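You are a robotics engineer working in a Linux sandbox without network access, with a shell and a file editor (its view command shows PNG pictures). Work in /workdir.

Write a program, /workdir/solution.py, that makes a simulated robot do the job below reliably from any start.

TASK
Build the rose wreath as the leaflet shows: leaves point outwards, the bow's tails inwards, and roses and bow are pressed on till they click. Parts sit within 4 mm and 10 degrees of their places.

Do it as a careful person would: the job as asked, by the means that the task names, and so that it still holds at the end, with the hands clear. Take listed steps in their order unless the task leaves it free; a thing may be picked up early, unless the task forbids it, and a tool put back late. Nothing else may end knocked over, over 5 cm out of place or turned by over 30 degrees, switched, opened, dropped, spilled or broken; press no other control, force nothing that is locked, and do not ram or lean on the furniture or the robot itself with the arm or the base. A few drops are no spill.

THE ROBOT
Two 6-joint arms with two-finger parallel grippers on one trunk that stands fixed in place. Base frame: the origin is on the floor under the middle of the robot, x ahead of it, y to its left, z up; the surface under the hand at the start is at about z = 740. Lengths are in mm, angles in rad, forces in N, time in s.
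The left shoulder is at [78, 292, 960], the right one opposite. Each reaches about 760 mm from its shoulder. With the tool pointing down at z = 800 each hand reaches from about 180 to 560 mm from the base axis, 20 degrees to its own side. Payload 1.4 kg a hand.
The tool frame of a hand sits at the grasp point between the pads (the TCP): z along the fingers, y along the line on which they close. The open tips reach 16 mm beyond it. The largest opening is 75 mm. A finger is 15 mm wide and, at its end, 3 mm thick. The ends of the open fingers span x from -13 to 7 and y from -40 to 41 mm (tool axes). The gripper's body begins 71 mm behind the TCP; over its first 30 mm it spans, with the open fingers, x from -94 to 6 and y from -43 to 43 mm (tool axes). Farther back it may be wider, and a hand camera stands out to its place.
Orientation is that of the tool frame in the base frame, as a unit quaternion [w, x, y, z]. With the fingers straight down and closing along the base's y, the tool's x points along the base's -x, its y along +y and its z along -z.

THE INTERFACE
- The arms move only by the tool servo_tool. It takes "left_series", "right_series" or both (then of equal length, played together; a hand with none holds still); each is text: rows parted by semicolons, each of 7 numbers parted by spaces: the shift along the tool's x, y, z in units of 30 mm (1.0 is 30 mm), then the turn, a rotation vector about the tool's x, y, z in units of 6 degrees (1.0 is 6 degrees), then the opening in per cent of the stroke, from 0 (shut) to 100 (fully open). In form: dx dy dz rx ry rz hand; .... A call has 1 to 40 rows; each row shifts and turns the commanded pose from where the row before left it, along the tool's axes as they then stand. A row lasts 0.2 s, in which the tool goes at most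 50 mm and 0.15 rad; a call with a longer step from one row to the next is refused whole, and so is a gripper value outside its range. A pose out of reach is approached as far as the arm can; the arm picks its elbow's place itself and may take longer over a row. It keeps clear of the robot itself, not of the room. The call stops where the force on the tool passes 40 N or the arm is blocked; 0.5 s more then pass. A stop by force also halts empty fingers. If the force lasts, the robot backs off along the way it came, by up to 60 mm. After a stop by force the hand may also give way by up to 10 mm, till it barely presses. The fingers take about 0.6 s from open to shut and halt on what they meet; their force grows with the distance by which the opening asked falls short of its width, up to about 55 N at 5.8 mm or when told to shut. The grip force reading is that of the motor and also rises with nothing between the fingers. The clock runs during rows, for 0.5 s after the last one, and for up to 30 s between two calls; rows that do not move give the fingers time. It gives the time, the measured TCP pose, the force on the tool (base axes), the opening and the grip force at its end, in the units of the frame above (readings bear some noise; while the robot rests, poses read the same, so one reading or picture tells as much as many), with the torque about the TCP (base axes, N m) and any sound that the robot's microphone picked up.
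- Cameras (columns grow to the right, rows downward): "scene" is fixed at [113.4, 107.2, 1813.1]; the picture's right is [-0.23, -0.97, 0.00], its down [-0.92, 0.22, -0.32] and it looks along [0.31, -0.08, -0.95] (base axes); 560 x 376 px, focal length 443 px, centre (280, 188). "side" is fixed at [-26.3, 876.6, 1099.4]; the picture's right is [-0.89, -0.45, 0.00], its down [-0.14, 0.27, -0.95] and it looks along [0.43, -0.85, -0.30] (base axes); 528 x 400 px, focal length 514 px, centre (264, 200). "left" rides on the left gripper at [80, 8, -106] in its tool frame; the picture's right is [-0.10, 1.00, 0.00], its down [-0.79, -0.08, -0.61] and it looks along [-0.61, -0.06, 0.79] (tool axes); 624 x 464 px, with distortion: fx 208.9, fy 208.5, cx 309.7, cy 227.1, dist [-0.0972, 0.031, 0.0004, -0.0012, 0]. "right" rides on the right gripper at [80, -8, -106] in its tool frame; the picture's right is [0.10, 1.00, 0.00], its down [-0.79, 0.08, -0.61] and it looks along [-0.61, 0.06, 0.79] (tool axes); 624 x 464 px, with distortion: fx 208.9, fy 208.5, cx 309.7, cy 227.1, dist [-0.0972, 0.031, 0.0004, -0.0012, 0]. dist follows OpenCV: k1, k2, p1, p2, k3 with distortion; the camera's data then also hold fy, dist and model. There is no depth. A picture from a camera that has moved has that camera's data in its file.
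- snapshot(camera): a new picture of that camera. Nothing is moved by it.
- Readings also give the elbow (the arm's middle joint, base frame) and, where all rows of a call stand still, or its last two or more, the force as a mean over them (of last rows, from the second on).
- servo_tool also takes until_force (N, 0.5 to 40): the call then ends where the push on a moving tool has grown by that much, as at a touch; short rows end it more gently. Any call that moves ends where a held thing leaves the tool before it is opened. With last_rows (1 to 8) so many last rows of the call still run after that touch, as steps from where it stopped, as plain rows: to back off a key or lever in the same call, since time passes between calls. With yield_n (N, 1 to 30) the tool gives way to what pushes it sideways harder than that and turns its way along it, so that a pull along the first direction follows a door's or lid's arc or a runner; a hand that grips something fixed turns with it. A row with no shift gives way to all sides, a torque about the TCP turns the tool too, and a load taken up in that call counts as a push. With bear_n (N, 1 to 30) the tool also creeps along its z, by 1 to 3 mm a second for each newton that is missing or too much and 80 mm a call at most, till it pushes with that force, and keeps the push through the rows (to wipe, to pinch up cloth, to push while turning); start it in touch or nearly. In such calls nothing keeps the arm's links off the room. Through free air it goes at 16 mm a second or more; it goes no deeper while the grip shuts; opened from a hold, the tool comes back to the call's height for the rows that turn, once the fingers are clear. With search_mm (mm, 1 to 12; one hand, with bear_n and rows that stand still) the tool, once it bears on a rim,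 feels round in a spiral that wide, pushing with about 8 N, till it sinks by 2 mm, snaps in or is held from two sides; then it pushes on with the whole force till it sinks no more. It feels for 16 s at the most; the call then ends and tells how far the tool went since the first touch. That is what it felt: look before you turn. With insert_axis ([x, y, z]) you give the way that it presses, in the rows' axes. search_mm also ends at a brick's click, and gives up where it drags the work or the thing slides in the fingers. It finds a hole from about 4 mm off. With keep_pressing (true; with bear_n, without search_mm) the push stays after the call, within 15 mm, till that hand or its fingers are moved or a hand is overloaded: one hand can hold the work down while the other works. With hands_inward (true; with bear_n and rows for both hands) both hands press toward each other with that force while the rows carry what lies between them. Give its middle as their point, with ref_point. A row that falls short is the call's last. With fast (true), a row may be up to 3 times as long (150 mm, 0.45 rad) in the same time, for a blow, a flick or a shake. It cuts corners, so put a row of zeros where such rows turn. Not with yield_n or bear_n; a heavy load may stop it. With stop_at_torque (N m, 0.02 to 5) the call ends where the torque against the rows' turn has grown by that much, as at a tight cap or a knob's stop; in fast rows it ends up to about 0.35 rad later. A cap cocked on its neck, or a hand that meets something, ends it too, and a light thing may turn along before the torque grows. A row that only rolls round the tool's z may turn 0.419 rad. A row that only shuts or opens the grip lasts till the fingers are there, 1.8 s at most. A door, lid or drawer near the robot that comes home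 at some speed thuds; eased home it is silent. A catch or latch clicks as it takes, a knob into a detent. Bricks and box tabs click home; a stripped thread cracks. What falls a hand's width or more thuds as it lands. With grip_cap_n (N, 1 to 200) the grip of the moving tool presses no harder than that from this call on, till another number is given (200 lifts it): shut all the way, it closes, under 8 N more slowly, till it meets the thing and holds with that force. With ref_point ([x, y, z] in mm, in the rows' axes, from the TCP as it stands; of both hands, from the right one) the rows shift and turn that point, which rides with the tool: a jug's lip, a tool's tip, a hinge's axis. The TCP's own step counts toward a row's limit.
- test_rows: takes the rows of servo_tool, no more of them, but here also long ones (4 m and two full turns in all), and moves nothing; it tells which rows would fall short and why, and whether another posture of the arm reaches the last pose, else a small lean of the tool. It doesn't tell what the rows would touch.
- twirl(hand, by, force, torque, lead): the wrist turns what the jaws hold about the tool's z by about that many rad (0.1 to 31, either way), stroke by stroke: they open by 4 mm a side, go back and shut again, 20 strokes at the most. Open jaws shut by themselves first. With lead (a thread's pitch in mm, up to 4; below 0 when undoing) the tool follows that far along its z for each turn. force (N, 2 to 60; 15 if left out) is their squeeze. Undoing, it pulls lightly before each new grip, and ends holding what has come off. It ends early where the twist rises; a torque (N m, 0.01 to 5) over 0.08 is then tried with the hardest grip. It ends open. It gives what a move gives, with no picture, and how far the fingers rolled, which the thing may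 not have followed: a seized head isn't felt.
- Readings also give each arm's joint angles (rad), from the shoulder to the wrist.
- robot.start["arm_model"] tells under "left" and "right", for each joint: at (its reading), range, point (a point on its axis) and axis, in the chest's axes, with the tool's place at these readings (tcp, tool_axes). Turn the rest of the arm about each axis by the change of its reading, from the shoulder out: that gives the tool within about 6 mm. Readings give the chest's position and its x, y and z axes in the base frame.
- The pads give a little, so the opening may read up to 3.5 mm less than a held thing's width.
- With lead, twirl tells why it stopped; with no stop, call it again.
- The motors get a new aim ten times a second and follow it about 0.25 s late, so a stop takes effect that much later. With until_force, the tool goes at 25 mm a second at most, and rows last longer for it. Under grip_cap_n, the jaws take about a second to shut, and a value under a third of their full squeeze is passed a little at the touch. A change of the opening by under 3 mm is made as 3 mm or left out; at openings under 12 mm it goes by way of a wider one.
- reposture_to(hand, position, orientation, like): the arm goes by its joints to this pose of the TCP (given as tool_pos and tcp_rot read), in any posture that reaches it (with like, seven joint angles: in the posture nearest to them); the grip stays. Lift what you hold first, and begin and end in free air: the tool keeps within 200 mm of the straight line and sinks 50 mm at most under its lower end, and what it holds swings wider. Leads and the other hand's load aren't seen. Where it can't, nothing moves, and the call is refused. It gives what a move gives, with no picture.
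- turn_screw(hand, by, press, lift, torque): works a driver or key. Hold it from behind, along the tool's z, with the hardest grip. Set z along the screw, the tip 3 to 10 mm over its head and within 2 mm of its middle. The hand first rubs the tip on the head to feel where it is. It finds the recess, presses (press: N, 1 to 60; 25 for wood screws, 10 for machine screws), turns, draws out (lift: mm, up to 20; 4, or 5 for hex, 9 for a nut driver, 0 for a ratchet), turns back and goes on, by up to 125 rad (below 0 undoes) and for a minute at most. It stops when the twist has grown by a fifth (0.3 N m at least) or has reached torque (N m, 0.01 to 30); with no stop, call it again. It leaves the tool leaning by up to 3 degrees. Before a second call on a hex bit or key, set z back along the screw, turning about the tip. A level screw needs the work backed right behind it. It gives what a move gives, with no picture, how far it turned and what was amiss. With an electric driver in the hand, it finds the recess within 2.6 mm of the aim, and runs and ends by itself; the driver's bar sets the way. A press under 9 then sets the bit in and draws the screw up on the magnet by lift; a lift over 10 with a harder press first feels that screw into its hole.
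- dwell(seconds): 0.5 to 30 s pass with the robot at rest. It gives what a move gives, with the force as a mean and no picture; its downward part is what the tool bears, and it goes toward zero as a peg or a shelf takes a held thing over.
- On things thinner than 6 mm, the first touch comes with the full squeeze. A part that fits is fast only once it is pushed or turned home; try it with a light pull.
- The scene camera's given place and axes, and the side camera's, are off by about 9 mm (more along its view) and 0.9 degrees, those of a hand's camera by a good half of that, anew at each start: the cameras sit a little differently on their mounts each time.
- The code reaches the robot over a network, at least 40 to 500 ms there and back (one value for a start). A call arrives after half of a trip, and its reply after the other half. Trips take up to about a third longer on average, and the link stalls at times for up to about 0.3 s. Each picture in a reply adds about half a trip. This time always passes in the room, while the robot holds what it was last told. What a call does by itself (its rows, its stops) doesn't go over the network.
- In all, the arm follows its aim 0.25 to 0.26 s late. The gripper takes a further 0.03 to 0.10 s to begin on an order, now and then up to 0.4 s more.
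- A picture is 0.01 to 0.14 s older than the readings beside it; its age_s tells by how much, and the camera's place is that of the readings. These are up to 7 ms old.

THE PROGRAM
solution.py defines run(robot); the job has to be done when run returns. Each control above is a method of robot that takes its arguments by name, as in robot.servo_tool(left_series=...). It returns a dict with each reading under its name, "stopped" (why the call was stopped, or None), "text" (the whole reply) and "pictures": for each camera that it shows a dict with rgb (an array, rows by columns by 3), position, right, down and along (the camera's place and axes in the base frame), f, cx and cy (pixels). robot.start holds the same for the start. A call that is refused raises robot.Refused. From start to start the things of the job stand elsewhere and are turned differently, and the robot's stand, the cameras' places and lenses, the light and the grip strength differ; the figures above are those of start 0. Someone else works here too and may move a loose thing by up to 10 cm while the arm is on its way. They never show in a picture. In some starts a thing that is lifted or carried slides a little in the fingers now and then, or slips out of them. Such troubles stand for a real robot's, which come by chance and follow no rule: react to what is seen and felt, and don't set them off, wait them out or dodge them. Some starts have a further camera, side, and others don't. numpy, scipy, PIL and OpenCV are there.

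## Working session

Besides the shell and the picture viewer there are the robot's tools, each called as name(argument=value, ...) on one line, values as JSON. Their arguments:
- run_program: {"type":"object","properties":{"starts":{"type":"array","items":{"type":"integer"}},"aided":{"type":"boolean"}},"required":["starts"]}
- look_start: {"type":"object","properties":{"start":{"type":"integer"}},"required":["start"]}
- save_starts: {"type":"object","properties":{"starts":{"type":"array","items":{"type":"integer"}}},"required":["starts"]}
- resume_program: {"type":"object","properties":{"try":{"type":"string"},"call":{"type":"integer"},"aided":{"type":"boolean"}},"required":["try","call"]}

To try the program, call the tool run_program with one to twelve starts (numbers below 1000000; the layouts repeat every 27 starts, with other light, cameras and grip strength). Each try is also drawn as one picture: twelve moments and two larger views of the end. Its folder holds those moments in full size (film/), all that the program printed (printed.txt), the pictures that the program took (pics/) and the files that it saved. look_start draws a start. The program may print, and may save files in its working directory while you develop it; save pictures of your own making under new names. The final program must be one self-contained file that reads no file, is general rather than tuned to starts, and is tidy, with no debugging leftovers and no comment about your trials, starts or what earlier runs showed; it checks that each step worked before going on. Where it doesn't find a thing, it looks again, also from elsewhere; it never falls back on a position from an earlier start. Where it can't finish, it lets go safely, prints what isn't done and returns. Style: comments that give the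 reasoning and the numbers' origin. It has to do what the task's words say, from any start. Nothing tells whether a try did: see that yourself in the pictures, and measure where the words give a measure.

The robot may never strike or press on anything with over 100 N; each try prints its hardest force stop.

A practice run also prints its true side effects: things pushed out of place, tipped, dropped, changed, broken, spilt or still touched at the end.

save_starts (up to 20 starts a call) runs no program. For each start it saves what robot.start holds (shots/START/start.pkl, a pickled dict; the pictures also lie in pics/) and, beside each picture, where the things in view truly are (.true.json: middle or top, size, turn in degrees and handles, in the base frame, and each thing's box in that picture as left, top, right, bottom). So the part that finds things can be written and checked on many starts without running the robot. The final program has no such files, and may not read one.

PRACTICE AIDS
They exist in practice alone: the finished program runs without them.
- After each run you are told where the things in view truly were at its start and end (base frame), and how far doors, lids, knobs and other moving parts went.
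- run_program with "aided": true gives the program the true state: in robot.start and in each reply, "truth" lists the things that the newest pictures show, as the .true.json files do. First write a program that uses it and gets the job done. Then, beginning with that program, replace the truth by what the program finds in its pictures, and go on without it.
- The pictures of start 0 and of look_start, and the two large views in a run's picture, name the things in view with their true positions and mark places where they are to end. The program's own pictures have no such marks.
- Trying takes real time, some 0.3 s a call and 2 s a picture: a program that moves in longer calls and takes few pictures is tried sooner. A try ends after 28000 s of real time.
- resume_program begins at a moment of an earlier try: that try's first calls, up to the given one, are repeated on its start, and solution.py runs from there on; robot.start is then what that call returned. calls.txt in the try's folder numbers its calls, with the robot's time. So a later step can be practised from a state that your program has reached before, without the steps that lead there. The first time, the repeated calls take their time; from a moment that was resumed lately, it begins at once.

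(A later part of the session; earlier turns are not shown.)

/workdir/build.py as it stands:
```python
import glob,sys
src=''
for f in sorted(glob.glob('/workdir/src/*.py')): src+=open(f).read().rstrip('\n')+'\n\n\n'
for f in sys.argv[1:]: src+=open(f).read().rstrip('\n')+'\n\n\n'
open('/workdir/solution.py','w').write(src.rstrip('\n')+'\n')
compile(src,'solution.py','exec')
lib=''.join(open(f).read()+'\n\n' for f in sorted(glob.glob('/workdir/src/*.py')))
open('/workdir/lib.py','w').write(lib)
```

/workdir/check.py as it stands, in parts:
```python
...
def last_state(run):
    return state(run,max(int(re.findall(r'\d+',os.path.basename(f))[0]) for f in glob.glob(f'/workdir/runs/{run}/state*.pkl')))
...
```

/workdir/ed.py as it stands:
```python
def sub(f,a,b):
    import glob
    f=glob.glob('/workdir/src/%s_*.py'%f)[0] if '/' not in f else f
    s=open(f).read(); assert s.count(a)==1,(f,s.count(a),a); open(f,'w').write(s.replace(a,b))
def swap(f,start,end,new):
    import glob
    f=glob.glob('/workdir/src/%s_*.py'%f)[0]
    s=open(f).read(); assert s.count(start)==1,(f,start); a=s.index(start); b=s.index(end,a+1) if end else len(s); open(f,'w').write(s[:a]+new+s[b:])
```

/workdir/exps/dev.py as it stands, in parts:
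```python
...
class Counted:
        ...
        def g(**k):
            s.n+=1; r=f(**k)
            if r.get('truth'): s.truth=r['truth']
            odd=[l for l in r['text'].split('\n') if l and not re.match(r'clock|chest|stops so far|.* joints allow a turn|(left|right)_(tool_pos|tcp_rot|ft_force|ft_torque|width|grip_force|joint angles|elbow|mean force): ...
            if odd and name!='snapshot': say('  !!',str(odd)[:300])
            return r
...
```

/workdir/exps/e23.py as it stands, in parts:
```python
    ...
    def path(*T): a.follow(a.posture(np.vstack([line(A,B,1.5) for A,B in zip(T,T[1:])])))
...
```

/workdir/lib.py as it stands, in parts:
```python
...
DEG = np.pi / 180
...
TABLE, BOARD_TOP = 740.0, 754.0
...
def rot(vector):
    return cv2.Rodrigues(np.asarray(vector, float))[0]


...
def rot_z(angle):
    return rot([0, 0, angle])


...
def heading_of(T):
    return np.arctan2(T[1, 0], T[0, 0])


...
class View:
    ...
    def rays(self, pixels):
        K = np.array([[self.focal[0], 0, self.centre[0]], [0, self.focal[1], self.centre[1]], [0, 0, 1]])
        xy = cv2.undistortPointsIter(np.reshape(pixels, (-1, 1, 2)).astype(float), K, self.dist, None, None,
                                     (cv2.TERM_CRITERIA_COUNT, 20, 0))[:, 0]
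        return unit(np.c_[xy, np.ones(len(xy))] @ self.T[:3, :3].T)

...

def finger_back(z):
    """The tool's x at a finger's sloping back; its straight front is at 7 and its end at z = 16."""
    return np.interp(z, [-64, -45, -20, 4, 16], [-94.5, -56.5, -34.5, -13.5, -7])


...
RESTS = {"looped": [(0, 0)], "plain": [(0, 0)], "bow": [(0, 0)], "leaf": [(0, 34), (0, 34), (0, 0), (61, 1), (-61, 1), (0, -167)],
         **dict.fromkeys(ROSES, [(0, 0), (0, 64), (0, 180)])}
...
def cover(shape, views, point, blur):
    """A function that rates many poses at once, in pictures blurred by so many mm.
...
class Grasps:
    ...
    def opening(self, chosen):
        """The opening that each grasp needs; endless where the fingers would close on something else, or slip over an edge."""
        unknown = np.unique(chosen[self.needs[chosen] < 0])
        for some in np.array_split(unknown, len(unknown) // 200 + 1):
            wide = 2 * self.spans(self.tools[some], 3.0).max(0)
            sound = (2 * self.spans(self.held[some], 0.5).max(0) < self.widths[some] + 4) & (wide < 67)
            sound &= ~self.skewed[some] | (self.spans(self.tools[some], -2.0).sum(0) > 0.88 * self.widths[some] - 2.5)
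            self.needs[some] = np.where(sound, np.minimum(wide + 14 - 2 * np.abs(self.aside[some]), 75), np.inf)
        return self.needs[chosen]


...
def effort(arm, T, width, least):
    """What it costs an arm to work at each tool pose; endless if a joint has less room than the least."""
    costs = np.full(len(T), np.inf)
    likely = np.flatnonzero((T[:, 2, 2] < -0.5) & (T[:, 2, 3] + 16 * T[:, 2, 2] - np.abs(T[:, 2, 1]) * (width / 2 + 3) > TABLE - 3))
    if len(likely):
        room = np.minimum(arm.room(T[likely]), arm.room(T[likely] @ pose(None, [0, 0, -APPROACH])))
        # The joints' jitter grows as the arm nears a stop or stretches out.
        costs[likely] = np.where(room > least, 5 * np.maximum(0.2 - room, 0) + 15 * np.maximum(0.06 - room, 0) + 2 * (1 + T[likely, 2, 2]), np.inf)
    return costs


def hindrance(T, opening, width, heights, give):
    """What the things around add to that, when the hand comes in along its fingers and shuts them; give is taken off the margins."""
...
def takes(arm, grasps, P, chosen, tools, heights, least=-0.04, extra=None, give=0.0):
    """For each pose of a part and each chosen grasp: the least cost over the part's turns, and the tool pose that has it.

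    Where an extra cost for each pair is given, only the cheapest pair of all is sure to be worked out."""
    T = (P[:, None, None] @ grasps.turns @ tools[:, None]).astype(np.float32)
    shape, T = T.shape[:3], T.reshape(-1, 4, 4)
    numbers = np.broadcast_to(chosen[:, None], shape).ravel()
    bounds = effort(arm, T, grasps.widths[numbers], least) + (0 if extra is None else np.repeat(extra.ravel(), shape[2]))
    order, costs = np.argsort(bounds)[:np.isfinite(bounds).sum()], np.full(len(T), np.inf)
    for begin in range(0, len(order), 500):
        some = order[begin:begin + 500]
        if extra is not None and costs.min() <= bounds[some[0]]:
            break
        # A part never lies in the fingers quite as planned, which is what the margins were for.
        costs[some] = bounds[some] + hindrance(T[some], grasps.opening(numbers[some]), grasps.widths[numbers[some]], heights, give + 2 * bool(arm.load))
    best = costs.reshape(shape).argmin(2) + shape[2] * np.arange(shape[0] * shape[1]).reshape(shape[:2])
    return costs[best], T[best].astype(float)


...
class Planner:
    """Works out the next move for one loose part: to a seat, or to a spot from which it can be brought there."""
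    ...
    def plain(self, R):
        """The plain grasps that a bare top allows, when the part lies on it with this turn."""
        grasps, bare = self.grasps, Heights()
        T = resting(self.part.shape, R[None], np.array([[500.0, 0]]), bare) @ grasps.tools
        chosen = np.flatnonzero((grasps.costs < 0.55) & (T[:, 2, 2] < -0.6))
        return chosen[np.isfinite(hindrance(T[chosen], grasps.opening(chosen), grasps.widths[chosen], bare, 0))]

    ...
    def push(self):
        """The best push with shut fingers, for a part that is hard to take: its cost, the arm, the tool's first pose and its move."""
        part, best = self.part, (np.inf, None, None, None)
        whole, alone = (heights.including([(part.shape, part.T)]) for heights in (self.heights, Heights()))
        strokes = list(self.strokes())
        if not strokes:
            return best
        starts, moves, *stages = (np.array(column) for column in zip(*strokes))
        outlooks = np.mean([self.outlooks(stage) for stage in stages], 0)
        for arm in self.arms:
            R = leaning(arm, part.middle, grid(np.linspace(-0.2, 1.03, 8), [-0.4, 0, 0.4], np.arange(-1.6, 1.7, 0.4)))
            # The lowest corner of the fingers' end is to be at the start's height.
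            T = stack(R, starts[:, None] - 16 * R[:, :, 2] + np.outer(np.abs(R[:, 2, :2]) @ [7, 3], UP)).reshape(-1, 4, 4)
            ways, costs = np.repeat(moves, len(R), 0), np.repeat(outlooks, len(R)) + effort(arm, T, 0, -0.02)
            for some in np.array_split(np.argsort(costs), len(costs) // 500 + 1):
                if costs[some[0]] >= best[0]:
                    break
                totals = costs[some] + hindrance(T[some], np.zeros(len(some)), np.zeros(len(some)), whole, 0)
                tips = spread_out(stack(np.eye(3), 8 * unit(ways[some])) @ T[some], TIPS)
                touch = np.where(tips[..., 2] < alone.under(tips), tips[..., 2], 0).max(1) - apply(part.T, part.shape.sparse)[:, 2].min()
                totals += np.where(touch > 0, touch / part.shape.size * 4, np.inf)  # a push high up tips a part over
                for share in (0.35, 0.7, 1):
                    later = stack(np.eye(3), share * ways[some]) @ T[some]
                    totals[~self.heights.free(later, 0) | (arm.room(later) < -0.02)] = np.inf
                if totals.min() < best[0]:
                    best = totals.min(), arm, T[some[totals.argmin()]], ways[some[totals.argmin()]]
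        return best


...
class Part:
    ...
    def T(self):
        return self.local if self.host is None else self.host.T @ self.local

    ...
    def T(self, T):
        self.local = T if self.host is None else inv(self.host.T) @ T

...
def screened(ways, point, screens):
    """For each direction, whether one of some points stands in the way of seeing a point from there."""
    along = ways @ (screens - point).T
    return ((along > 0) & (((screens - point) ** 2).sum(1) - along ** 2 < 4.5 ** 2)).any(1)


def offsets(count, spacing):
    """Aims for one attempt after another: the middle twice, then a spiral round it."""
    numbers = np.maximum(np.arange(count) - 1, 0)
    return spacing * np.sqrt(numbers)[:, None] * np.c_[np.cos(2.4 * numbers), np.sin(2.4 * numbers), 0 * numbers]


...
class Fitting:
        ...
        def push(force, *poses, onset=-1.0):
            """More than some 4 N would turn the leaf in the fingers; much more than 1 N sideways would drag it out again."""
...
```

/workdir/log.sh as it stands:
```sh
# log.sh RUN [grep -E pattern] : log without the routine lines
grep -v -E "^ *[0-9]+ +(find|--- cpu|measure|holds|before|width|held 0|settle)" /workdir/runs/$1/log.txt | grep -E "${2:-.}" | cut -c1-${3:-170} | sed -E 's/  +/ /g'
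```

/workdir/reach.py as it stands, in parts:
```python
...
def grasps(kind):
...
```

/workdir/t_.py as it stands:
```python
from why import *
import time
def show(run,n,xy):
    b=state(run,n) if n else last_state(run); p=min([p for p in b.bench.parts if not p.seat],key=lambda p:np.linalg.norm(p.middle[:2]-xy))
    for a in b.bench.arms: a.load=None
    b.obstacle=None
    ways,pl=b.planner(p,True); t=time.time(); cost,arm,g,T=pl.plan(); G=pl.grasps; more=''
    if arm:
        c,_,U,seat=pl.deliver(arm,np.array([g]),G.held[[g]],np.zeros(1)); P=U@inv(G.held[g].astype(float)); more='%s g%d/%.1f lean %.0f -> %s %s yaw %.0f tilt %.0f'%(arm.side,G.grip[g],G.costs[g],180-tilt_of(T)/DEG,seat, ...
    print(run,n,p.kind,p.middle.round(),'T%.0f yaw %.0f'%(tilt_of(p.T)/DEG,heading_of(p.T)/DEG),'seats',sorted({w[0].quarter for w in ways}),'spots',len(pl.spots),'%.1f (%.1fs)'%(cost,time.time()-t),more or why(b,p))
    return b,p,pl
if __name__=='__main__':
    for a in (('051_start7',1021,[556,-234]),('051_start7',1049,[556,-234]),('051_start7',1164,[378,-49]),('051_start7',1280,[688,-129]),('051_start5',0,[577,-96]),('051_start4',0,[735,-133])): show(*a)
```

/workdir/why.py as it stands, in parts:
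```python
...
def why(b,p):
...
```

```bash
cd /workdir; ls runs/055_start7 | grep -v state; tail -22 runs/055_start4/log.txt | cut -c1-150; ./log.sh 055_start7 "FETCH|SETBACK|plan|push|BRING|!!" 130
```

```text
calls.txt
film
film.png
log.txt
marks.pkl
pics
printed.txt
solution.py
  File "solution.py", line 2676, in run
    b.build(); checkpoint(b)
    ~~~~~~~^^
  File "solution.py", line 2595, in build
    if not self.advance():
           ~~~~~~~~~~~~^^
  File "solution.py", line 2581, in advance
    self.fetch(seats[0].kind, seats)
    ~~~~~~~~~~^^^^^^^^^^^^^^^^^^^^^^
  File "solution.py", line 2487, in fetch
    outlook, *push = planner.push()
                     ~~~~~~~~~~~~^^
  File "solution.py", line 1644, in push
    outlooks = np.mean([self.outlooks(stage) for stage in stages], 0)
                        ~~~~~~~~~~~~~^^^^^^^
  File "solution.py", line 1604, in outlooks
    costs = np.minimum(costs, takes(arm, grasps, P, plain, grasps.tools[plain], heights, 0.05)[0].min(1) + 1.5 * uneven)
                              ~~~~~~~~~~~~~~~~~~~~~~~~~~~~~~~~~~~~~~~~~~~~~~~~~~~~~~~~~~~~~~~~~~~~~~~^^^
    return umr_minimum(a, axis, None, out, keepdims, initial, where)
ValueError: zero-size array to reduction operation minimum which has no identity

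 39 FETCH orange [508.3 0.2 756.2] tilt 3
 43 plan 3.9 left grip 0 cost 0.0 lean 15 room 0.23 at [507.1 1.4 754.6]
 51 BRING 3.8 seat None [567.7 182.1 766.7] lean 17 room 0.25
 59 FETCH leaf [378.3 -49.3 741.6] tilt 34
 64 plan 5.0 right grip 0 cost 0.2 lean 3 room 0.39 at [379.3 -49.5 741. ]
 75 BRING 4.7 seat None [ 423.6 -164.9 776.7] lean 4 room 0.44
 82 FETCH bow [333.6 117.8 753.4] tilt 0
 87 plan 4.9 right grip 1 cost 0.0 lean 15 room 0.25 at [333.5 117.8 753.4]
 90 SETBACK the bow may have been moved
 90 FETCH bow [333.5 117.8 753.4] tilt 0
 101 SETBACK the bow is not where it was
 101 FETCH bow [332.3 26.3 753.4] tilt 0
 105 plan 4.8 right grip 1 cost 0.0 lean 0 room 0.36 at [331.8 25.3 753.7]
 118 BRING 4.8 seat None [ 507.8 -147.9 778. ] lean 2 room 0.24
 129 FETCH white [429.8 42.6 755.2] tilt 2
 134 plan 4.1 right grip 0 cost 0.0 lean 3 room 0.25 at [429.1 43.9 754.6]
 147 BRING 4.1 seat None [ 423.6 -284.6 779.8] lean 3 room 0.51
 156 FETCH looped [605. 37.9 750.8] tilt 0
 161 plan 1.9 left grip 2 cost 1.1 lean 38 room 0.21 at [603.4 39.2 750.7]
 172 BRING 0.4 seat (0, 0) [485.3 80.8 760.2] lean 37 room 0.58
 185 FETCH plain [546.1 358.8 765.2] tilt 0
 189 plan 0.3 left grip 0 cost 0.2 lean 0 room 0.24 at [544.6 358.2 764.9]
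 202 BRING 0.0 seat (1, 0) [409.1 134.8 760.8] lean 0 room 0.50
 231 FETCH plain [659.3 252.9 762.7] tilt 12
 236 plan 20.3 left grip 1 cost 3.1 lean 43 room 0.09 at [658.7 254.3 762.6]
 251 BRING 17.6 seat None [536.3 304.2 789. ] lean 33 room 0.60
 258 FETCH plain [531.4 289. 785.6] tilt 18
 263 plan 2.9 left grip 4 cost 1.6 lean 1 room 0.42 at [525. 287.9 765.7]
 274 BRING 0.8 seat (3, 0) [446.1 -16.5 763.4] lean 0 room 0.16
 313 FETCH plain [477.7 359.6 765.1] tilt 0
 318 plan 0.3 left grip 0 cost 0.2 lean 0 room 0.46 at [476.6 360.5 765.1]
 330 BRING 0.0 seat (2, 0) [326.6 58.5 758.9] lean 0 room 0.61
 403 FETCH leaf [ 324. -332. 741.9] tilt 33
 410 plan 0.8 right grip 0 cost 0.1 lean 3 room 0.78 at [ 322.1 -332. 742.9]
 418 BRING 0.7 seat (0, 1) [499. 6.7 778.4] lean 30 room 0.21
 444 FETCH leaf [ 639. -189. 740.9] tilt 34
 449 push 5.2 instead of inf right [ 650.1 -211.2 745.2] [14.6 20.3 0. ] [ 0.5 0.1 -0.9]
 472 FETCH leaf [ 646. -179.5 741.6] tilt 34
 477 push 4.9 instead of inf right [ 655.2 -209.5 745. ] [16. 19.2 0. ] [ 0.5 0.5 -0.7]
 503 FETCH leaf [ 646.3 -178.1 742.9] tilt 34
 508 push 4.9 instead of inf right [ 655.4 -209.9 746.3] [16.2 19. 0. ] [ 0.6 0.1 -0.8]
 529 FETCH leaf [ 645.7 -177.2 742.3] tilt 33
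 534 SETBACK no grasp for the leaf
 534 FETCH leaf [ 645. -110.8 741.3] tilt 33
 538 push 3.3 instead of 17.8 right [ 671.5 -123. 745.9] [-1.8 24.9 0. ] [ 0.6 0.2 -0.8]
 559 FETCH leaf [642.8 -99. 741.7] tilt 34
 582 SETBACK the leaf is not where it was
 582 FETCH leaf [ 637.6 -184.3 742.4] tilt 34
 588 push 4.8 instead of inf right [ 650.6 -209.3 745.3] [27.2 47.8 0. ] [ 0.4 0.5 -0.8]
 614 FETCH leaf [ 658.5 -149.9 742.1] tilt 34
 625 plan 10.2 right grip 3 cost 2.0 lean 42 room 0.06 at [ 641.9 -179.5 749.2]
 644 BRING 6.7 seat None [451.6 290.5 778.6] lean 59 room 0.21
 651 FETCH leaf [447.8 302.5 761.6] tilt 38
 657 plan 0.7 left grip 0 cost 0.2 lean 10 room 0.28 at [451.2 294.8 754.4]
 666 BRING 0.4 seat (0, -1) [497.9 106.6 780.7] lean 22 room 0.42
 694 !! ['left hand out of reach, approached as far as the arm can: row 3 (row 3: the arm would meet the other arm; short by 7.0
 696 FETCH leaf [ 542.7 -220.5 757.6] tilt 2
 702 SETBACK no grasp for the leaf
 702 FETCH bow [ 509.1 -164.4 768.7] tilt 0
 706 plan 7.4 left grip 1 cost 0.2 lean 45 room 0.01 at [ 506.6 -163.4 768.5]
 722 BRING 5.0 seat None [444.6 339.8 778.8] lean 45 room 0.75
 729 FETCH leaf [ 538.8 -220.5 758.6] tilt 2
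 735 plan 1.2 right grip 0 cost 0.0 lean 27 room 0.55 at [ 539.1 -221.3 758.8]
 749 BRING 1.2 seat (1, -1) [403.1 167.7 776.4] lean 27 room 0.08
 788 FETCH leaf [ 410.8 -164.9 754.5] tilt 34
 793 plan 5.1 right grip 0 cost 0.1 lean 3 room 0.48 at [ 408.4 -163.8 755.8]
 801 BRING 4.7 seat None [ 525.2 -155. 774.6] lean 4 room 0.32
 808 FETCH leaf [ 530.9 -164.2 756.8] tilt 34
 812 plan 0.6 right grip 0 cost 0.2 lean 26 room 0.32 at [ 529.7 -164.9 756. ]
 827 BRING 0.2 seat (2, -1) [291.2 57.7 782.6] lean 7 room 0.36
 878 FETCH leaf [ 641.7 -102.3 747.8] tilt 63
 882 plan 10.1 right grip 3 cost 2.0 lean 34 room 0.10 at [ 641.5 -103.5 748.8]
 904 SETBACK the leaf was not gripped well
 904 FETCH leaf [ 641.5 -101.3 749.3] tilt 63
 915 push 10.1 instead of 11.6 right [619.5 -79. 745. ] [ 29.2 -58.1 0. ] [ 0.4 -0.3 -0.9]
 938 FETCH leaf [ 667.1 -147.5 749.8] tilt 63
 949 plan 6.8 right grip 0 cost 0.2 lean 50 room 0.20 at [ 666.5 -116.8 741.4]
 952 SETBACK the leaf may have been moved
 952 FETCH leaf [ 666.5 -116.8 741.4] tilt 32
 957 plan 7.2 right grip 0 cost 0.6 lean 50 room 0.21 at [ 665.4 -116.6 741. ]
 976 BRING 6.7 seat None [ 424.7 -168.6 778.7] lean 32 room 0.45
 983 FETCH leaf [ 419.1 -166.4 763.7] tilt 52
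 987 plan 0.6 right grip 0 cost 0.2 lean 26 room 0.25 at [ 416.4 -166. 755.9]
 995 BRING 0.2 seat (3, 1) [408.6 -54.4 782. ] lean 6 room 0.35
1048 FETCH orange [ 605.9 -347.2 760.5] tilt 63
1055 plan 1.2 right grip 0 cost 0.2 lean 25 room 0.31 at [ 604.6 -346.8 759.6]
1070 BRING 0.9 seat (3, 0) [365.8 -14.8 778.4] lean 58 room 0.59
1103 !! ['heard: snap']
1108 FETCH orange [ 467.4 -224.2 769.5] tilt 2
1114 plan 0.1 right grip 0 cost 0.0 lean 13 room 0.56 at [ 465.3 -222.3 769.4]
1122 BRING 0.0 seat (2, 0) [330.8 87.2 778.9] lean 11 room 0.35
1159 !! ['heard: snap']
1164 FETCH orange [570.1 184.1 758.4] tilt 0
1169 plan 0.1 left grip 0 cost 0.0 lean 15 room 0.21 at [568.6 184.5 755.9]
1179 BRING 0.1 seat (1, 0) [437. 131.8 777.6] lean 13 room 0.56
1197 !! ['heard: snap']
1221 FETCH white [ 449.7 -392.8 755.1] tilt 1
1227 plan 0.1 right grip 0 cost 0.0 lean 14 room 0.43 at [ 448.5 -393.7 756.4]
1234 BRING 0.0 seat (3, 0) [434.5 -17.7 779. ] lean 12 room 0.39
1256 peg pushed [-0.5 -1.9 2. ]
1259 !! ['heard: snap']
1264 FETCH white [ 427.1 -284.5 771.1] tilt 1
1275 plan 0.1 right grip 0 cost 0.0 lean 15 room 0.29 at [ 426.4 -285.8 768.6]
1282 BRING 0.4 seat (2, 0) [330.6 23.9 778.9] lean 13 room 0.22
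1299 !! ['heard: snap']
1304 FETCH white [ 333.5 -191.6 755.5] tilt 4
1309 plan 0.4 right grip 0 cost 0.1 lean 24 room 0.53 at [ 332.7 -190.8 755.5]
1317 BRING 0.1 seat (1, 0) [369.3 125.5 781.7] lean 22 room 0.31
1343 !! ['heard: snap']
1367 FETCH bow [458.8 316.1 768.1] tilt 0
1371 plan 0.8 left grip 0 cost 0.5 lean 8 room 0.57 at [459.2 317.3 768.6]
1381 BRING 1.5 seat (0, 0) [484.8 58.8 782.4] lean 6 room 0.10
1412 !! ['heard: snap']
```

View /workdir/runs/055_start7/film.png

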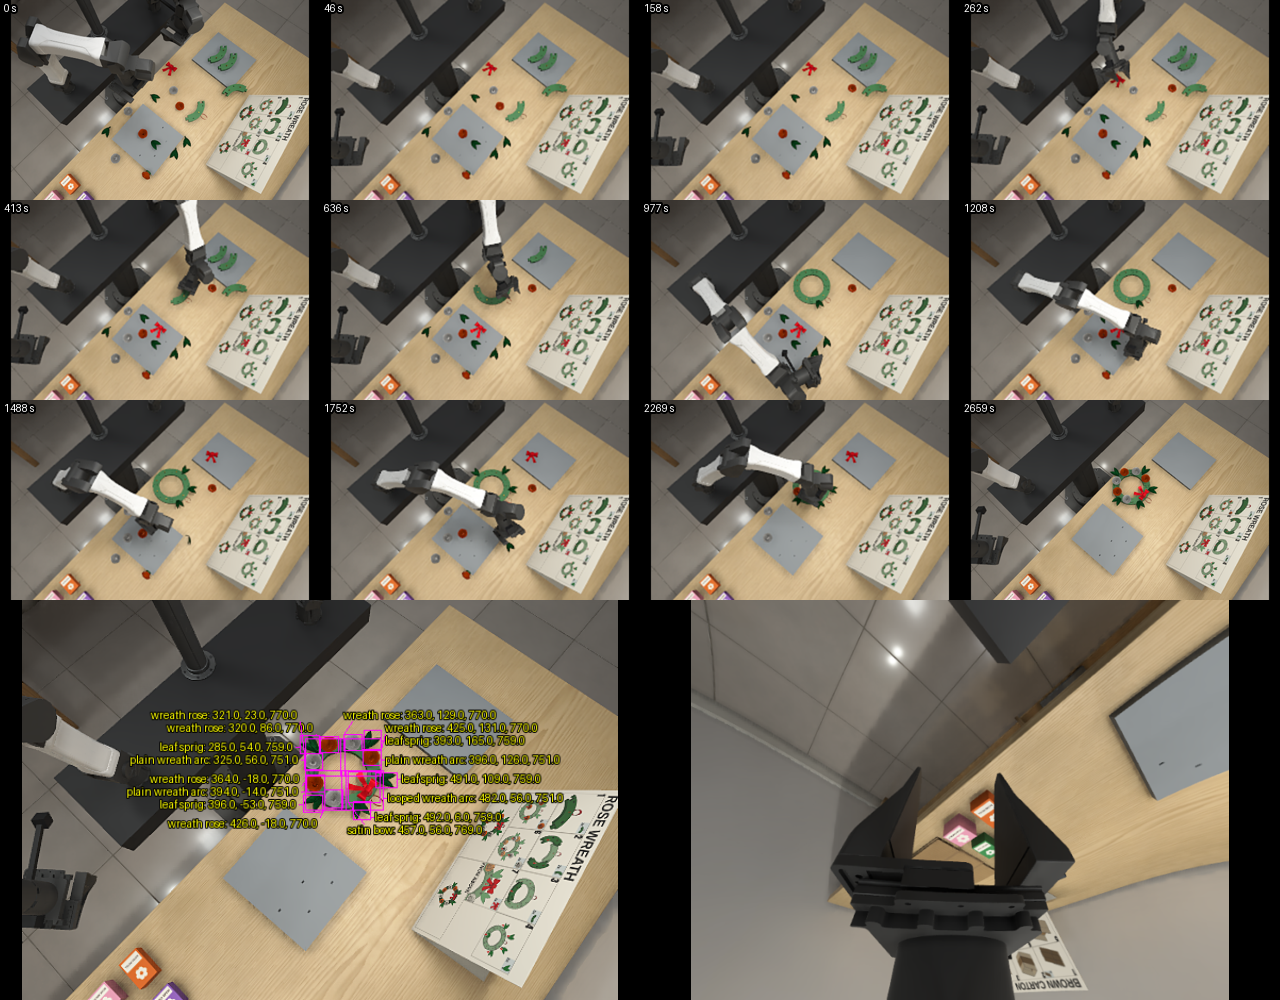

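```bash
cd /workdir && for r in 055_start7 051_start{5,7,4,2,10,3} 048_start{1,9}; do echo $r $(grep cpu runs/$r/log.txt | tail -1) snaps $(grep -c snapshot runs/$r/calls.txt); done; nproc; free -m; df -h /workdir | tail -1; du -sh runs
```

```text
055_start7 1440 --- cpu 268 real 1706 mem 840 snaps 382
051_start5 1512 --- cpu 222 real 1807 mem 621 snaps 402
051_start7 1847 --- cpu 230 real 1748 mem 588 snaps 389
051_start4 1627 --- cpu 209 real 1724 mem 667 snaps 335
051_start2 763 --- cpu 136 real 888 mem 606 snaps 221
051_start10 2351 --- cpu 428 real 2837 mem 549 snaps 618
051_start3 2047 --- cpu 275 real 2301 mem 556 snaps 589
048_start1 1846 --- cpu 198 real 2034 mem 519 snaps 449
048_start9 1356 --- cpu 237 real 1634 mem 459 snaps 410
2
               total        used        free      shared  buff/cache   available
Mem:            3984         357        3510          13         365        3626
Swap:              0           0           0
/dev/vda        252G  5.6G   76G   7% /
3.9G	runs
```

```bash
cd /workdir && awk '/cpu/{if($NF>m+15){print prev; print; m=$NF}} /FETCH|BRING/{prev=$0}' runs/055_start7/log.txt | cut -c1-100; sed -n 60,219p src/fa_find.py
```

```text
  39 --- cpu 33 real 69 mem 515
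 202   BRING 0.0 seat (1, 0) [409.1 134.8 760.8] lean 0 room 0.50
 231 --- cpu 74 real 290 mem 734
 274   BRING 0.8 seat (3, 0) [446.1 -16.5 763.4] lean 0 room 0.16
 297 --- cpu 85 real 367 mem 822
1317   BRING 0.1 seat (1, 0) [369.3 125.5 781.7] lean 22 room 0.31
1348 --- cpu 245 real 1577 mem 840
        return total / (2 * 255 * len(views))

    return score


def fitted(shape, T, views):
    """A guess fitted from a rough pose, with its quality: how well edges and colours bear it out, from 0 to 1."""
    guess = Guess(shape, T, loose(3, 3 / shape.size), views)
    fit([guess], (6, 4, 3, 2, 2), [loose(0.7, 0.002)] * len(views))
    covers = [cover(shape, [view], guess.pivot, 0)(guess.T[None])[0] for view in guess.views]
    sights = unit(apply(inv(guess.T), np.array([view.T[:3, 3] for view in views])) - shape.middle)
    weights = (np.abs(sights @ shape.normals.T) @ shape.areas) ** 2  # a picture that shows a blade edge on tells little
    guess.quality = np.sqrt(max(weights @ covers / weights.sum(), 0) * (weights @ guess.met) / max(weights @ guess.shown, 10 * weights.mean()))
    return guess


def search(kinds, point, reach, views, ground, hints=()):
    """The part that best explains the pictures near a point: its quality from 0 to 1, its kind and its pose.

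    Random poses are scored by the colours under them, the best are bred for a few rounds, and the last ones are fitted."""
    rng, shape, count = np.random.default_rng(1), SHAPES[kinds[-1]], 6000
    tilts = at_height(rng.choice(RESTS[kinds[0]], count) * DEG, 0)
    leans = rng.normal(size=(count, 3)) * rng.choice([0, 0, 0.2, 0.3 if kinds[0] in ARCS else 0.8], (count, 1))
    R = Rotation.from_rotvec(np.outer(rng.uniform(0, 2 * np.pi, count), UP)) * Rotation.from_rotvec(leans) * Rotation.from_rotvec(tilts)
    T = resting(shape, R.as_matrix(), point[:2] + rng.uniform(-reach, reach, (count, 2)), ground)
    keys = np.array([[0, 0, 0], [0, 0, 30]]) if kinds[0] in ROSES else thin(shape.sparse, 30)
    for step, kept in ((3.5, 40), (2.8, 28), (2.2, 20), (1.7, 14), (1.3, 10), (1, 8), (0, 6)):
        scores = cover(shape, views, point, 0.7 * step)(T)
        lowered = resting(shape, T[:, :3, :3], spread_out(T, shape.middle[None])[:, 0, :2], ground)
        scores -= np.minimum(0.008 * np.abs(T - lowered)[:, 2, 3], 0.04 if kinds[0] == "leaf" else 0.2)
        places, tilts, best = spread_out(T, keys), tilt_of(T), []
        for _ in range(kept):
            best.append(scores.argmax())
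            # The survivors are to differ from each other, in their tilts too.
            scores -= np.linalg.norm(places - places[best[-1]], axis=2).mean(1) < 9
            scores -= (np.abs(tilts - tilts[best[-1]]) < 0.5) * (0.2 if kinds[0] in ROSES else 0.02)
        T = T[best]
        if step:
            moves = rng.normal(size=(kept, 50, 6)) * step * np.r_[1, 1, 0.7, np.array([0.8, 0.8, 1.2]) / shape.size]
            moves[:, 0] = 0
            middles = spread_out(T, shape.middle[None])
            R = Rotation.from_rotvec(moves[..., 3:].reshape(-1, 3)).as_matrix().reshape(kept, -1, 3, 3) @ T[:, None, :3, :3]
            T = stack(R, middles + moves[..., :3]).reshape(-1, 4, 4) @ pose(None, -shape.middle)
            if kinds[0] in ARCS:  # an arc may also slide along its ring
                T = T @ stack(Rotation.from_rotvec(np.outer(rng.permutation(moves[..., 0].ravel()) / 35 * moves.any(2).ravel(), UP)).as_matrix(), 0 * UP)
    scores, found = cover(shape, views, point, 0)(T), {}
    for kind in kinds:
        guesses = [fitted(SHAPES[kind], start, views[:4]) for start in [*T[scores > scores.max() - (0.08 if kind in ARCS else 0.25)], *hints]]
        guesses.append(fitted(SHAPES[kind], max(guesses, key=lambda guess: guess.quality).T, views[:4]))
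        found[kind] = max(guesses, key=lambda guess: guess.quality)
        search.last = [(round(float(g.quality), 2), kind[0], round(np.nan_to_num(tilt_of(g.T)) / DEG)) for g in guesses]  #DEV
    # Two kinds of arc differ only in pegs, slots and loop: the right one has more of its outline on edges.
    kind = max(found, key=lambda kind: found[kind].met.sum())
    sideways = kind == "leaf" and abs(found[kind].T[2, 1]) > 0.7  # from above, such a leaf is little more than a line
    return max(guess.quality for guess in found.values()) + 0.1 * sideways, kind, found[kind].T


class Colours:
    """For each spot of the table, how well the pictures agree that something of each colour lies on it."""

    def __init__(self, views, ground):
        self.spots = grid(np.arange(130, 860, 5), np.arange(-700, 760, 5)).reshape(146, -1, 2)
        level = ground.under(self.spots)
        points = np.array([np.dstack([self.spots, np.minimum(level, BOARD_TOP) + height]) for height in (7, 14, 21)])
        totals, weights = np.zeros(points.shape[:3] + (len(PAINTS),)), np.full(points.shape[:3], 0.15)
        for view in views:
            pixels, seen = view.sees(points)
            rays = points - view.T[:3, 3]
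            seen &= ground.table[ground.cells(points + rays * (TABLE - 15 - points[..., 2:]) / rays[..., 2:])]  # the floor's colours mislead
            weight = seen * view.focal[0] / np.linalg.norm(rays, axis=3)
            totals += weight[..., None] * sample(np.dstack([view.paint(name) for name in PAINTS]), pixels) / 255
            weights += weight
        self.maps = ramp((totals / weights[..., None]).max(0), 0.2, 1) * ((level < BOARD_TOP + 10) & ground.table[ground.cells(self.spots)])[..., None]

    def erase(self, points, radius):
        near = np.zeros(self.spots.shape[:2], np.uint8)
        for x, y in ((points[:, :2] - self.spots[0, 0]) / 5).round().astype(int).tolist():
            cv2.circle(near, (y, x), round(radius / 5), 1, -1)
        self.maps[near > 0] = 0

    def peak(self, paint, size):
        heat = cv2.GaussianBlur(self.maps[..., PAINTS.index(paint)], (0, 0), size / 5)
        return heat.max(), self.spots[np.unravel_index(heat.argmax(), heat.shape)]


def table_top(views, boards, spots):
    """Which of some spots lie within the table's edges.  The floor may look much like it, but not just like it."""
    points, votes, weights = np.dstack([spots, np.full(spots.shape[:2], TABLE)]), 0, 0.05
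    for view in views:
        pixels, seen = view.sees(points)
        weight = seen * unit(view.T[:3, 3] - points)[..., 2] ** 2
        votes, weights = votes + weight * view.like(["table"], pixels)[0], weights + weight
    bare = np.uint8(votes / weights > 0.65)
    for place in boards:
        bare |= (np.abs((spots - place[:2]) @ rot_z(place[2])[:2, :2]) < BOARD_HALF + 5).all(2)
    _, labels, sizes, _ = cv2.connectedComponentsWithStats(cv2.morphologyEx(bare, cv2.MORPH_OPEN, np.ones((3, 3))), connectivity=4)
    corners = cv2.boxPoints(cv2.minAreaRect(cv2.findNonZero(np.uint8(labels == 1 + sizes[1:, -1].argmax()))))
    return cv2.fillConvexPoly(0 * bare, corners.round().astype(int), 1)


def map_table(views, boards):
    """The heights of the boards and of all tall things: whatever no picture sees the bare top through."""
    ground = Heights().including([(BOARD, lying(place)) for place in boards])
    step, levels = 5, np.arange(0, 330, 15)
    spots = ground.CORNER + ground.CELL * np.moveaxis(np.indices(ground.SIZE // step), 0, 2) * step
    points = np.array([np.dstack([spots, np.full(spots.shape[:2], TABLE + level)]) for level in levels], np.float32)
    empty, table = np.zeros(points.shape[:3], np.uint8), table_top(views, boards, spots)
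    for view in views:
        bare = np.uint8(255) * (view.paint("wood") > 128)
        for place in boards:
            BOARD.draw(view, lying(place), bare, value=255)
        pixels, seen = view.sees(points)
        empty += seen & (sample(cv2.erode(bare, np.ones((3, 3))), pixels) > 128)
    tall = np.cumprod(empty == 0, 0).sum(0).astype(np.float32) * levels[1] * table
    tall[spots[..., 0] < boards[:, 0].min() - BOARD_HALF[0] - 40] = 0
    # The parts' own blobs are lower and narrower than this; they are found and mapped one by one.
    tall = cv2.morphologyEx(tall * (tall > 50), cv2.MORPH_OPEN, np.ones((3, 3)))
    # Wood-coloured print lets a picture see through a thing, so dents are filled.
    tall = cv2.dilate(np.where(tall > 0, cv2.morphologyEx(tall, cv2.MORPH_CLOSE, np.ones((1, 25))), 0), np.ones((3, 3)))
    # The parts lie within 130 mm of the boards, and may be moved by 100 more; what lies farther off is not touched.
    reach = np.ptp(boards[:, :2], axis=0) / 2 + BOARD_HALF + 230
    table &= (np.abs(spots - boards[:, :2].mean(0)) < reach).all(2)
    spread = [cv2.resize(image, tuple(ground.SIZE[::-1]), interpolation=cv2.INTER_NEAREST) for image in (tall, table)]
    return Heights(np.maximum(ground.top, TABLE + spread[0]).astype(np.float32), spread[1] > 0)


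def find_parts(views, ground, known, missing, closer, add):
    """Look in the pictures for the missing parts, beside the known things; the big ones come first.

    known and missing give the present lists, closer takes near pictures of a point, and add notes a find."""
    colours, doubts = Colours([view.behind(known()) for view in views], ground), []

    def identify(kinds, point, pictures, least):
        things = [(shape, T) for shape, T in known() if np.linalg.norm(apply(T, shape.middle) - point) < 190]
        if len(pictures) < 2:
            return FOUND / 2
        pictures = [view.behind(things) for view in pictures]
        quality, kind, T = search(kinds, point, 35 if kinds is ARCS else 16, pictures, ground.including(things))
        say("  find", kind, point[:2], "heat %.2f quality %.2f" % (heat, quality), "close" * (least == FOUND), getattr(search, "last", 0))  #DEV
        mark(pictures * (least == FOUND), "find %.2f" % quality, (kind, T))  #DEV
        if quality > least and kind in missing():
            add(kind, T)
        return quality

    for kinds, paint, size in ((ARCS, "green", 20), (["bow"], "red", 12), (["orange"], "orange", 11), (["white"], "white", 11), (["leaf"], "green", 10)):
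        left = copy.deepcopy(colours)
        for _ in range(sum(kind in kinds for kind in missing()) + 5):
            for shape, T in known():
                left.erase(apply(T, shape.sparse), 8)
            heat, spot = left.peak(paint, size)
            if heat < (0.12 if kinds is not ARCS else 0.3) or not set(kinds) & set(missing()):
                break
            point = np.r_[spot, ground.under(spot) + 13]
            left.erase(point[None], 2 * size)
            doubts.append((identify(kinds, point, best_views(views, point, 5), SURE) + 0.3 * heat, kinds, point))
    for promise, kinds, point in sorted(doubts, key=lambda doubt: -doubt[0] - (doubt[1] is ARCS)):
        explained = any(np.linalg.norm(apply(T, shape.sparse)[:, :2] - point[:2], axis=1).min() < 8 for shape, T in known())
        if promise > 0.32 and not explained and set(kinds) & set(missing()):
            with contextlib.suppress(Trouble):
                identify(kinds, point, closer(point, 3), FOUND)
```

```bash
cd /workdir && sed -n 1,175p src/c_vision.py
```

```text
# ---------------------------------------------------------------- pictures

PAINTS = ("green", "red", "orange", "white")
ROUGH, FINE = (8, 5, 3, 2, 2), (5, 3, 2, 2)  # how far from an outline edges are looked for, in pixels, round by round


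def ramp(x, zero, one):
    return np.clip((x - zero) / (one - zero), 0, 1)


def camera_pose(picture):
    axes = np.array([picture["right"], picture["down"], picture["along"]]).T
    return pose(Rotation.from_matrix(axes).as_matrix(), picture["position"])


def sample(image, pixels):
    """An image's values between its pixels."""
    flat = np.reshape(pixels, (-1, 2)).astype(np.float32)
    width = min(max(len(flat), 1), 4096)
    padded = np.resize(flat, (len(flat) // width + 1, width, 2))
    values = cv2.remap(image, padded, None, cv2.INTER_LINEAR, borderMode=cv2.BORDER_REPLICATE)
    return values.reshape(-1, *image.shape[2:])[:len(flat)].reshape(np.shape(pixels)[:-1] + image.shape[2:]).astype(np.float32)


class View:
    """One picture, the pose of its camera, and how much each pixel looks like each material."""

    def __init__(self, picture, T=None, wood=(0.19, -0.33), board=0.63):
        self.picture, self.rgb = picture, picture["rgb"]
        self.size = np.array(self.rgb.shape[1::-1])
        self.focal = np.array([picture["f"], picture.get("fy", picture["f"])])
        self.centre = np.array([picture["cx"], picture["cy"]])
        self.dist = np.array(picture.get("dist", [0] * 5), float)
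        self.T = camera_pose(picture) if T is None else T
        self.hidden = np.zeros(self.rgb.shape[:2], np.uint8)
        # Log colour ratios do not change with brightness; the bare table top sets their zero, which removes the cast.
        log = np.log(cv2.GaussianBlur(self.rgb.astype(np.float32), (0, 0), 0.6) + 5)
        red, blue, light = log[..., 0] - log[..., 1], log[..., 2] - log[..., 1], log[..., 1]
        table = (red > 0.04) & (red < 0.4) & (red - blue > 0.3) & (blue > -0.75) & (light > 4.2)
        self.wood = (np.median(red[table]), np.median(blue[table])) if table.mean() > 0.03 else wood
        self.tint = (np.dstack([red - self.wood[0], blue - self.wood[1], light]) * 4096).astype(np.int16)
        self.board = board  # how much bluer than the table a board is
        self.paints = {}

    def like(self, names, pixels):
        """For each material named, how much these pixels look like it, from 0 to 1."""
        red, blue, light = np.moveaxis(sample(self.tint, pixels) / 4096, -1, 0)
        rules = {
            "green": lambda: ramp(red + 0.45 * np.clip(blue, 0, 1), -0.12, -0.36),
            "orange": lambda: ramp(red, 0.15, 0.45) * ramp(blue, -0.1, -0.5),
            "red": lambda: ramp(red, 0.3, 0.7) * ramp(blue, -0.1, 0.15),
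            "grey": lambda: ramp(blue, 0.12, 0.26) * ramp(np.abs(red + 0.2), 0.3, 0.17) * ramp(light, 3.3, 3.9),
            "white": lambda: rules["grey"]() * ramp(blue - red - self.board, -0.025, -0.07),
            "wood": lambda: ramp(np.hypot(red, blue), 0.22, 0.12),
            "table": lambda: ramp(np.hypot(red, blue), 0.16, 0.08),  # the same, for its sunny and shady parts alike, but strictly
            "brass": lambda: ramp(red - blue, -0.25, 0.3),
            # The rest only serve to find edges along a row of pixels.
            "black": lambda: -light,
            "greens": lambda: rules["green"]() * (1 + ramp(red, -0.7, -1.15)),  # a leaf's is deeper than an arc's
            "dark": lambda: ramp(light - light.max(-1, keepdims=True), -0.25, -0.7),
            "any": lambda: np.stack([(blue - red) / 0.16, light / 0.9, red / 0.5], -1)}
        return [rules[name]() for name in names]

    def board_tints(self, points):
        """How much bluer than the table the grey at these points is."""
        pixels, seen = self.sees(points)
        red, blue, _ = sample(self.tint, pixels).T / 4096
        return (blue - red)[seen & (self.like(["grey"], pixels)[0] > 0.9)]

    def paint(self, name):
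        """The same for the whole picture, from 0 to 255."""
        if name not in self.paints:
            self.paints[name] = (255 * self.like([name], np.indices(self.size).T)[0]).astype(np.uint8)
        return self.paints[name]

    def pixels(self, local):
        """Pixels of points given in the camera's own frame."""
        xy = local[..., :2] / np.maximum(local[..., 2:], 1.0)
        x, y = xy[..., 0], xy[..., 1]
        r2 = np.minimum(x * x + y * y, 6.0)
        k1, k2, p1, p2, _ = self.dist
        bent = xy * (1 + r2 * (k1 + k2 * r2))[..., None]
        bent += np.stack([2 * p1 * x * y + p2 * (r2 + 2 * x * x), p1 * (r2 + 2 * y * y) + 2 * p2 * x * y], -1)
        return bent * self.focal + self.centre

    def project(self, points):
        return self.pixels((np.asarray(points, float) - self.T[:3, 3]) @ self.T[:3, :3])

    def rays(self, pixels):
        K = np.array([[self.focal[0], 0, self.centre[0]], [0, self.focal[1], self.centre[1]], [0, 0, 1]])
        xy = cv2.undistortPointsIter(np.reshape(pixels, (-1, 1, 2)).astype(float), K, self.dist, None, None,
                                     (cv2.TERM_CRITERIA_COUNT, 20, 0))[:, 0]
        return unit(np.c_[xy, np.ones(len(xy))] @ self.T[:3, :3].T)

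    def on_plane(self, pixels, height):
        rays = self.rays(pixels)
        return self.T[:3, 3] + rays * ((height - self.T[2, 3]) / np.minimum(rays[:, 2:], -1e-3))

    def inside(self, pixels, border=2):
        return ((pixels > border) & (pixels < self.size - 1 - border)).all(-1)

    def shows(self, pixels, border=2):
        return self.inside(pixels, border) & (sample(self.hidden, pixels) == 0)

    def sees(self, points):
        """The pixels of points, and whether the picture shows them."""
        local = (np.asarray(points, np.float32) - self.T[:3, 3].astype(np.float32)) @ self.T[:3, :3].astype(np.float32)
        pixels = self.pixels(local)
        return pixels, self.shows(pixels) & (local[..., 2] > 20)

    def behind(self, things):
        """A copy in which these shapes, each with its pose, count as hidden."""
        view, cover = copy.copy(self), np.zeros_like(self.hidden)
        for shape, T in things:
            shape.draw(self, T, cover, value=255)
        view.hidden = self.hidden | cv2.dilate(cover, cv2.getStructuringElement(cv2.MORPH_ELLIPSE, (5, 5)))
        return view


def thin(points, spacing):
    return points[np.unique(np.round(points / spacing), axis=0, return_index=True)[1]]


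class Shape:
    """A rigid thing as triangle meshes, each of one material, from which its outline in any view follows."""

    def __init__(self, pieces, spacing=2.0):
        self.materials = sorted({material for material, _, _ in pieces})
        self.convex = len(pieces) == 1
        offsets = np.cumsum([0] + [len(points) for _, points, _ in pieces])
        self.vertices = np.vstack([points for _, points, _ in pieces]).astype(float)
        self.faces = np.vstack([np.array(faces) + offset for (_, _, faces), offset in zip(pieces, offsets)])
        self.face_material = np.concatenate([[self.materials.index(m)] * len(faces) for m, _, faces in pieces])
        self.inlaid = np.isin(np.array(self.materials)[self.face_material], ["brass", "dark"])  # always seen on top
        self.painted = np.isin(np.array(self.materials)[self.face_material], PAINTS)
        corners = self.vertices[self.faces]
        self.middles = corners.mean(1)
        crossed = np.cross(corners[:, 1] - corners[:, 0], corners[:, 2] - corners[:, 0])
        self.normals, self.areas = unit(crossed), np.linalg.norm(crossed, axis=1) / 2
        sides = {}
        for face, triangle in enumerate(self.faces):
            for a, b in zip(triangle, np.roll(triangle, 1)):
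                sides.setdefault((min(a, b), max(a, b)), []).append(face)
        marks = []  # points along every edge that can be an outline: an open border or a fold
        for (a, b), faces in sides.items():
            if len(faces) == 1 or self.normals[faces[0]] @ self.normals[faces[1]] < 0.9999:
                count = max(1, round(np.linalg.norm(self.vertices[a] - self.vertices[b]) / spacing))
                marks += [(a, b, (i + 0.5) / count, faces[0], faces[-1]) for i in range(count)]
        a, b, share, first, second = (np.array(column) for column in zip(*marks))
        along = self.vertices[b] - self.vertices[a]
        self.marks, self.mark_faces = self.vertices[a] + along * share[:, None], np.c_[first, second]
        self.tangents = unit(along)
        self.lengths = np.linalg.norm(along, axis=1) / np.maximum(1, np.round(np.linalg.norm(along, axis=1) / spacing))
        self.middle = (self.vertices.min(0) + self.vertices.max(0)) / 2

    def surface(self):
        """Points about 1.5 mm apart all over the faces."""
        points = [self.vertices]
        for a, b, c in self.vertices[self.faces]:
            count = int(max(np.linalg.norm(b - a), np.linalg.norm(c - a))) + 1
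            u, v = np.mgrid[:count + 1, :count + 1].reshape(2, -1, 1) / count
            points.append((a + u * (b - a) + v * (c - a))[(u + v)[:, 0] < 1.001])
        return thin(np.vstack(points), 1.5)

    def sparse(self):
        return thin(self.surface, 5.0)

    def size(self):
        return np.linalg.norm(self.sparse - self.middle, axis=1).mean()

    def corners(self):
```

```bash
cd /workdir && export OMP_NUM_THREADS=1 && ./log.sh 055_start4 "FETCH|SETBACK|plan|push|BRING|!!" 130 | head -20; python3 - <<'E'
from t_ import *
b=last_state('055_start4')
for p in b.bench.parts:
    pl=Planner(b.bench.arms,p,None,True,None,None,None); g=pl.grasps
    R=rot_z(heading_of(p.T))@rot(np.r_[RESTS[p.kind][0],0]*DEG)
    if p.kind in('bow','plain','looped','white'): print(p.kind,len(pl.plain(R)),np.unique(g.costs[pl.plain(R)].round(2)))
E
```

```text
 45 FETCH leaf [484.5 45.9 741.5] tilt 34
 50 plan 7.3 right grip 0 cost 2.2 lean 19 room 0.16 at [484.6 47.9 741.1]
 71 BRING 4.7 seat None [ 456.9 -366. 777. ] lean 13 room 0.44
 80 FETCH white [ 353.5 -187.5 755. ] tilt 1
 84 plan 4.1 right grip 0 cost 0.0 lean 3 room 0.36 at [ 352.7 -187.5 755.7]
 93 BRING 4.1 seat None [ 563.5 -242.2 779.8] lean 3 room 0.26
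 100 FETCH white [ 481.7 -112.5 755.3] tilt 3
 104 plan 4.1 right grip 0 cost 0.0 lean 2 room 0.23 at [ 481.7 -113.3 755.1]
 117 BRING 4.1 seat None [ 443.9 -266.8 781.2] lean 1 room 0.60
 125 FETCH looped [664. 12.6 750.6] tilt 1
 outlook, *push = planner.push()
 File "solution.py", line 1644, in push
plain 19 [0.05 0.25]
plain 19 [0.05 0.25]
looped 0 []
plain 19 [0.05 0.25]
bow 84 [0.   0.05 0.25 0.45]
white 82 [0.   0.05 0.25]
white 82 [0.   0.05 0.25]
white 82 [0.   0.05 0.25]
```

```bash
cd /workdir && export OMP_NUM_THREADS=1 && cat > tmp/e.py <<'E'
from ed import *
sub('g','''        chosen = np.flatnonzero((grasps.costs < 0.55) & (T[:, 2, 2] < -0.6))
        return chosen[np.isfinite(hindrance(T[chosen], grasps.opening(chosen), grasps.widths[chosen], bare, 0))]''','''        chosen = np.flatnonzero((grasps.costs < 1.3) & (T[:, 2, 2] < -0.6))
        chosen = chosen[np.isfinite(hindrance(T[chosen], grasps.opening(chosen), grasps.widths[chosen], bare, 0))]
        return chosen[grasps.costs[chosen] < grasps.costs[chosen].min(initial=1.3) + 0.52]''')
sub('f','''def finger_back(z):''','''def batches(items, size):
    return np.array_split(items, len(items) // size + 1)


def finger_back(z):''')
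sub('g','np.array_split(unknown, len(unknown) // 200 + 1)','batches(unknown, 200)')
sub('g','np.array_split(np.argsort(costs), len(costs) // 500 + 1)','batches(np.argsort(costs), 500)')
sub('g','''    likely = np.flatnonzero((T[:, 2, 2] < -0.5) & (T[:, 2, 3] + 16 * T[:, 2, 2] - np.abs(T[:, 2, 1]) * (width / 2 + 3) > TABLE - 3))
    if len(likely):
''','''    above = np.flatnonzero((T[:, 2, 2] < -0.5) & (T[:, 2, 3] + 16 * T[:, 2, 2] - np.abs(T[:, 2, 1]) * (width / 2 + 3) > TABLE - 3))
    for likely in batches(above, 20000) if len(above) else ():
''')
sub('g','''    T = (P[:, None, None] @ grasps.turns @ tools[:, None]).astype(np.float32)''','''    T = P[:, None, None].astype(np.float32) @ (grasps.turns @ tools[:, None]).astype(np.float32)''')
sub('fa','''        scores = cover(shape, views, point, 0.7 * step)(T)
''','''        scores = np.concatenate([*map(cover(shape, views, point, 0.7 * step), batches(T, 800))])
''')
sub('j','''    along = ways @ (screens - point).T
    return ((along > 0) & (((screens - point) ** 2).sum(1) - along ** 2 < 4.5 ** 2)).any(1)''','''    offsets = screens - point
    grazing = np.sqrt(np.maximum((offsets ** 2).sum(1) - 4.5 ** 2, 0))  # a line of sight that passes 4.5 mm beside
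    return np.concatenate([(some @ offsets.T > grazing).any(1) for some in batches(ways, 300)])''')
sub('j','''    offsets = screens - point
    grazing = np.sqrt(np.maximum((offsets ** 2).sum(1) - 4.5 ** 2, 0))  # a line of sight that passes 4.5 mm beside
    return np.concatenate([(some @ offsets.T > grazing)''','''    rays = screens - point
    grazing = np.sqrt(np.maximum((rays ** 2).sum(1) - 4.5 ** 2, 0))  # for a line of sight that passes 4.5 mm beside
    return np.concatenate([(some @ rays.T > grazing)''')
E
python3 -c "import sys; sys.path.insert(0,'.'); exec(open('tmp/e.py').read())"; python3 build.py exps/dev.py exps/x.py; python3 tmp/t6.py | grep -E "recount|plan|push"; python3 - <<'E'
from t_ import *
b,p,pl=show('055_start4',0,[664,12]); print(why(b,p)); print(b.wreath.site[:3,3])
o=pl.push(); print(o[0],o[1].side,o[3])
E
./log.sh 051_start4 "looped" | head -3;  ./log.sh 051_start4 "plan" | head -5
```

```text
recount kept 24 peak 310 rss 365 33.8s
plan kept 7 peak 26 rss 365 0.5s
push kept 9 peak 121 rss 365 1.0s
plan rose kept 10 peak 87 rss 365 1.7s
055_start4 0 looped [664.  13. 751.] T1 yaw 50 seats [0] spots 14 2.6 (0.1s) left g4/1.6 lean 36 -> 0 [434. -60. 740.] yaw -0 tilt 0
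l g1 2/0/0 ; l g2 166/10/24 0.8; l g4 243/16/30 1.2; r g2 43/0/2 3.1; r g4 93/4/10 1.2
[434.   -59.89 740.  ]
3.0494941600168284 right [-3.23 64.92  0.  ]
 137 FETCH looped [664.7 12.9 750. ] tilt 1
 49 plan 3.9 right grip 0 cost 0.0 lean 2 room 0.22 at [ 481.4 -113.2 755.5]
 76 plan 9.2 left grip 1 cost 2.6 lean 39 room 0.18 at [525.4 152.2 758.6]
 109 plan 11.4 left grip 0 cost 0.2 lean 13 room 0.27 at [483.7 46.7 740.2]
 141 plan 4.5 left grip 2 cost 2.3 lean 38 room 0.09 at [661.1 12.8 749.3]
 190 plan 4.8 left grip 4 cost 1.2 lean 53 room 0.12 at [691.7 406.3 752.4]
```

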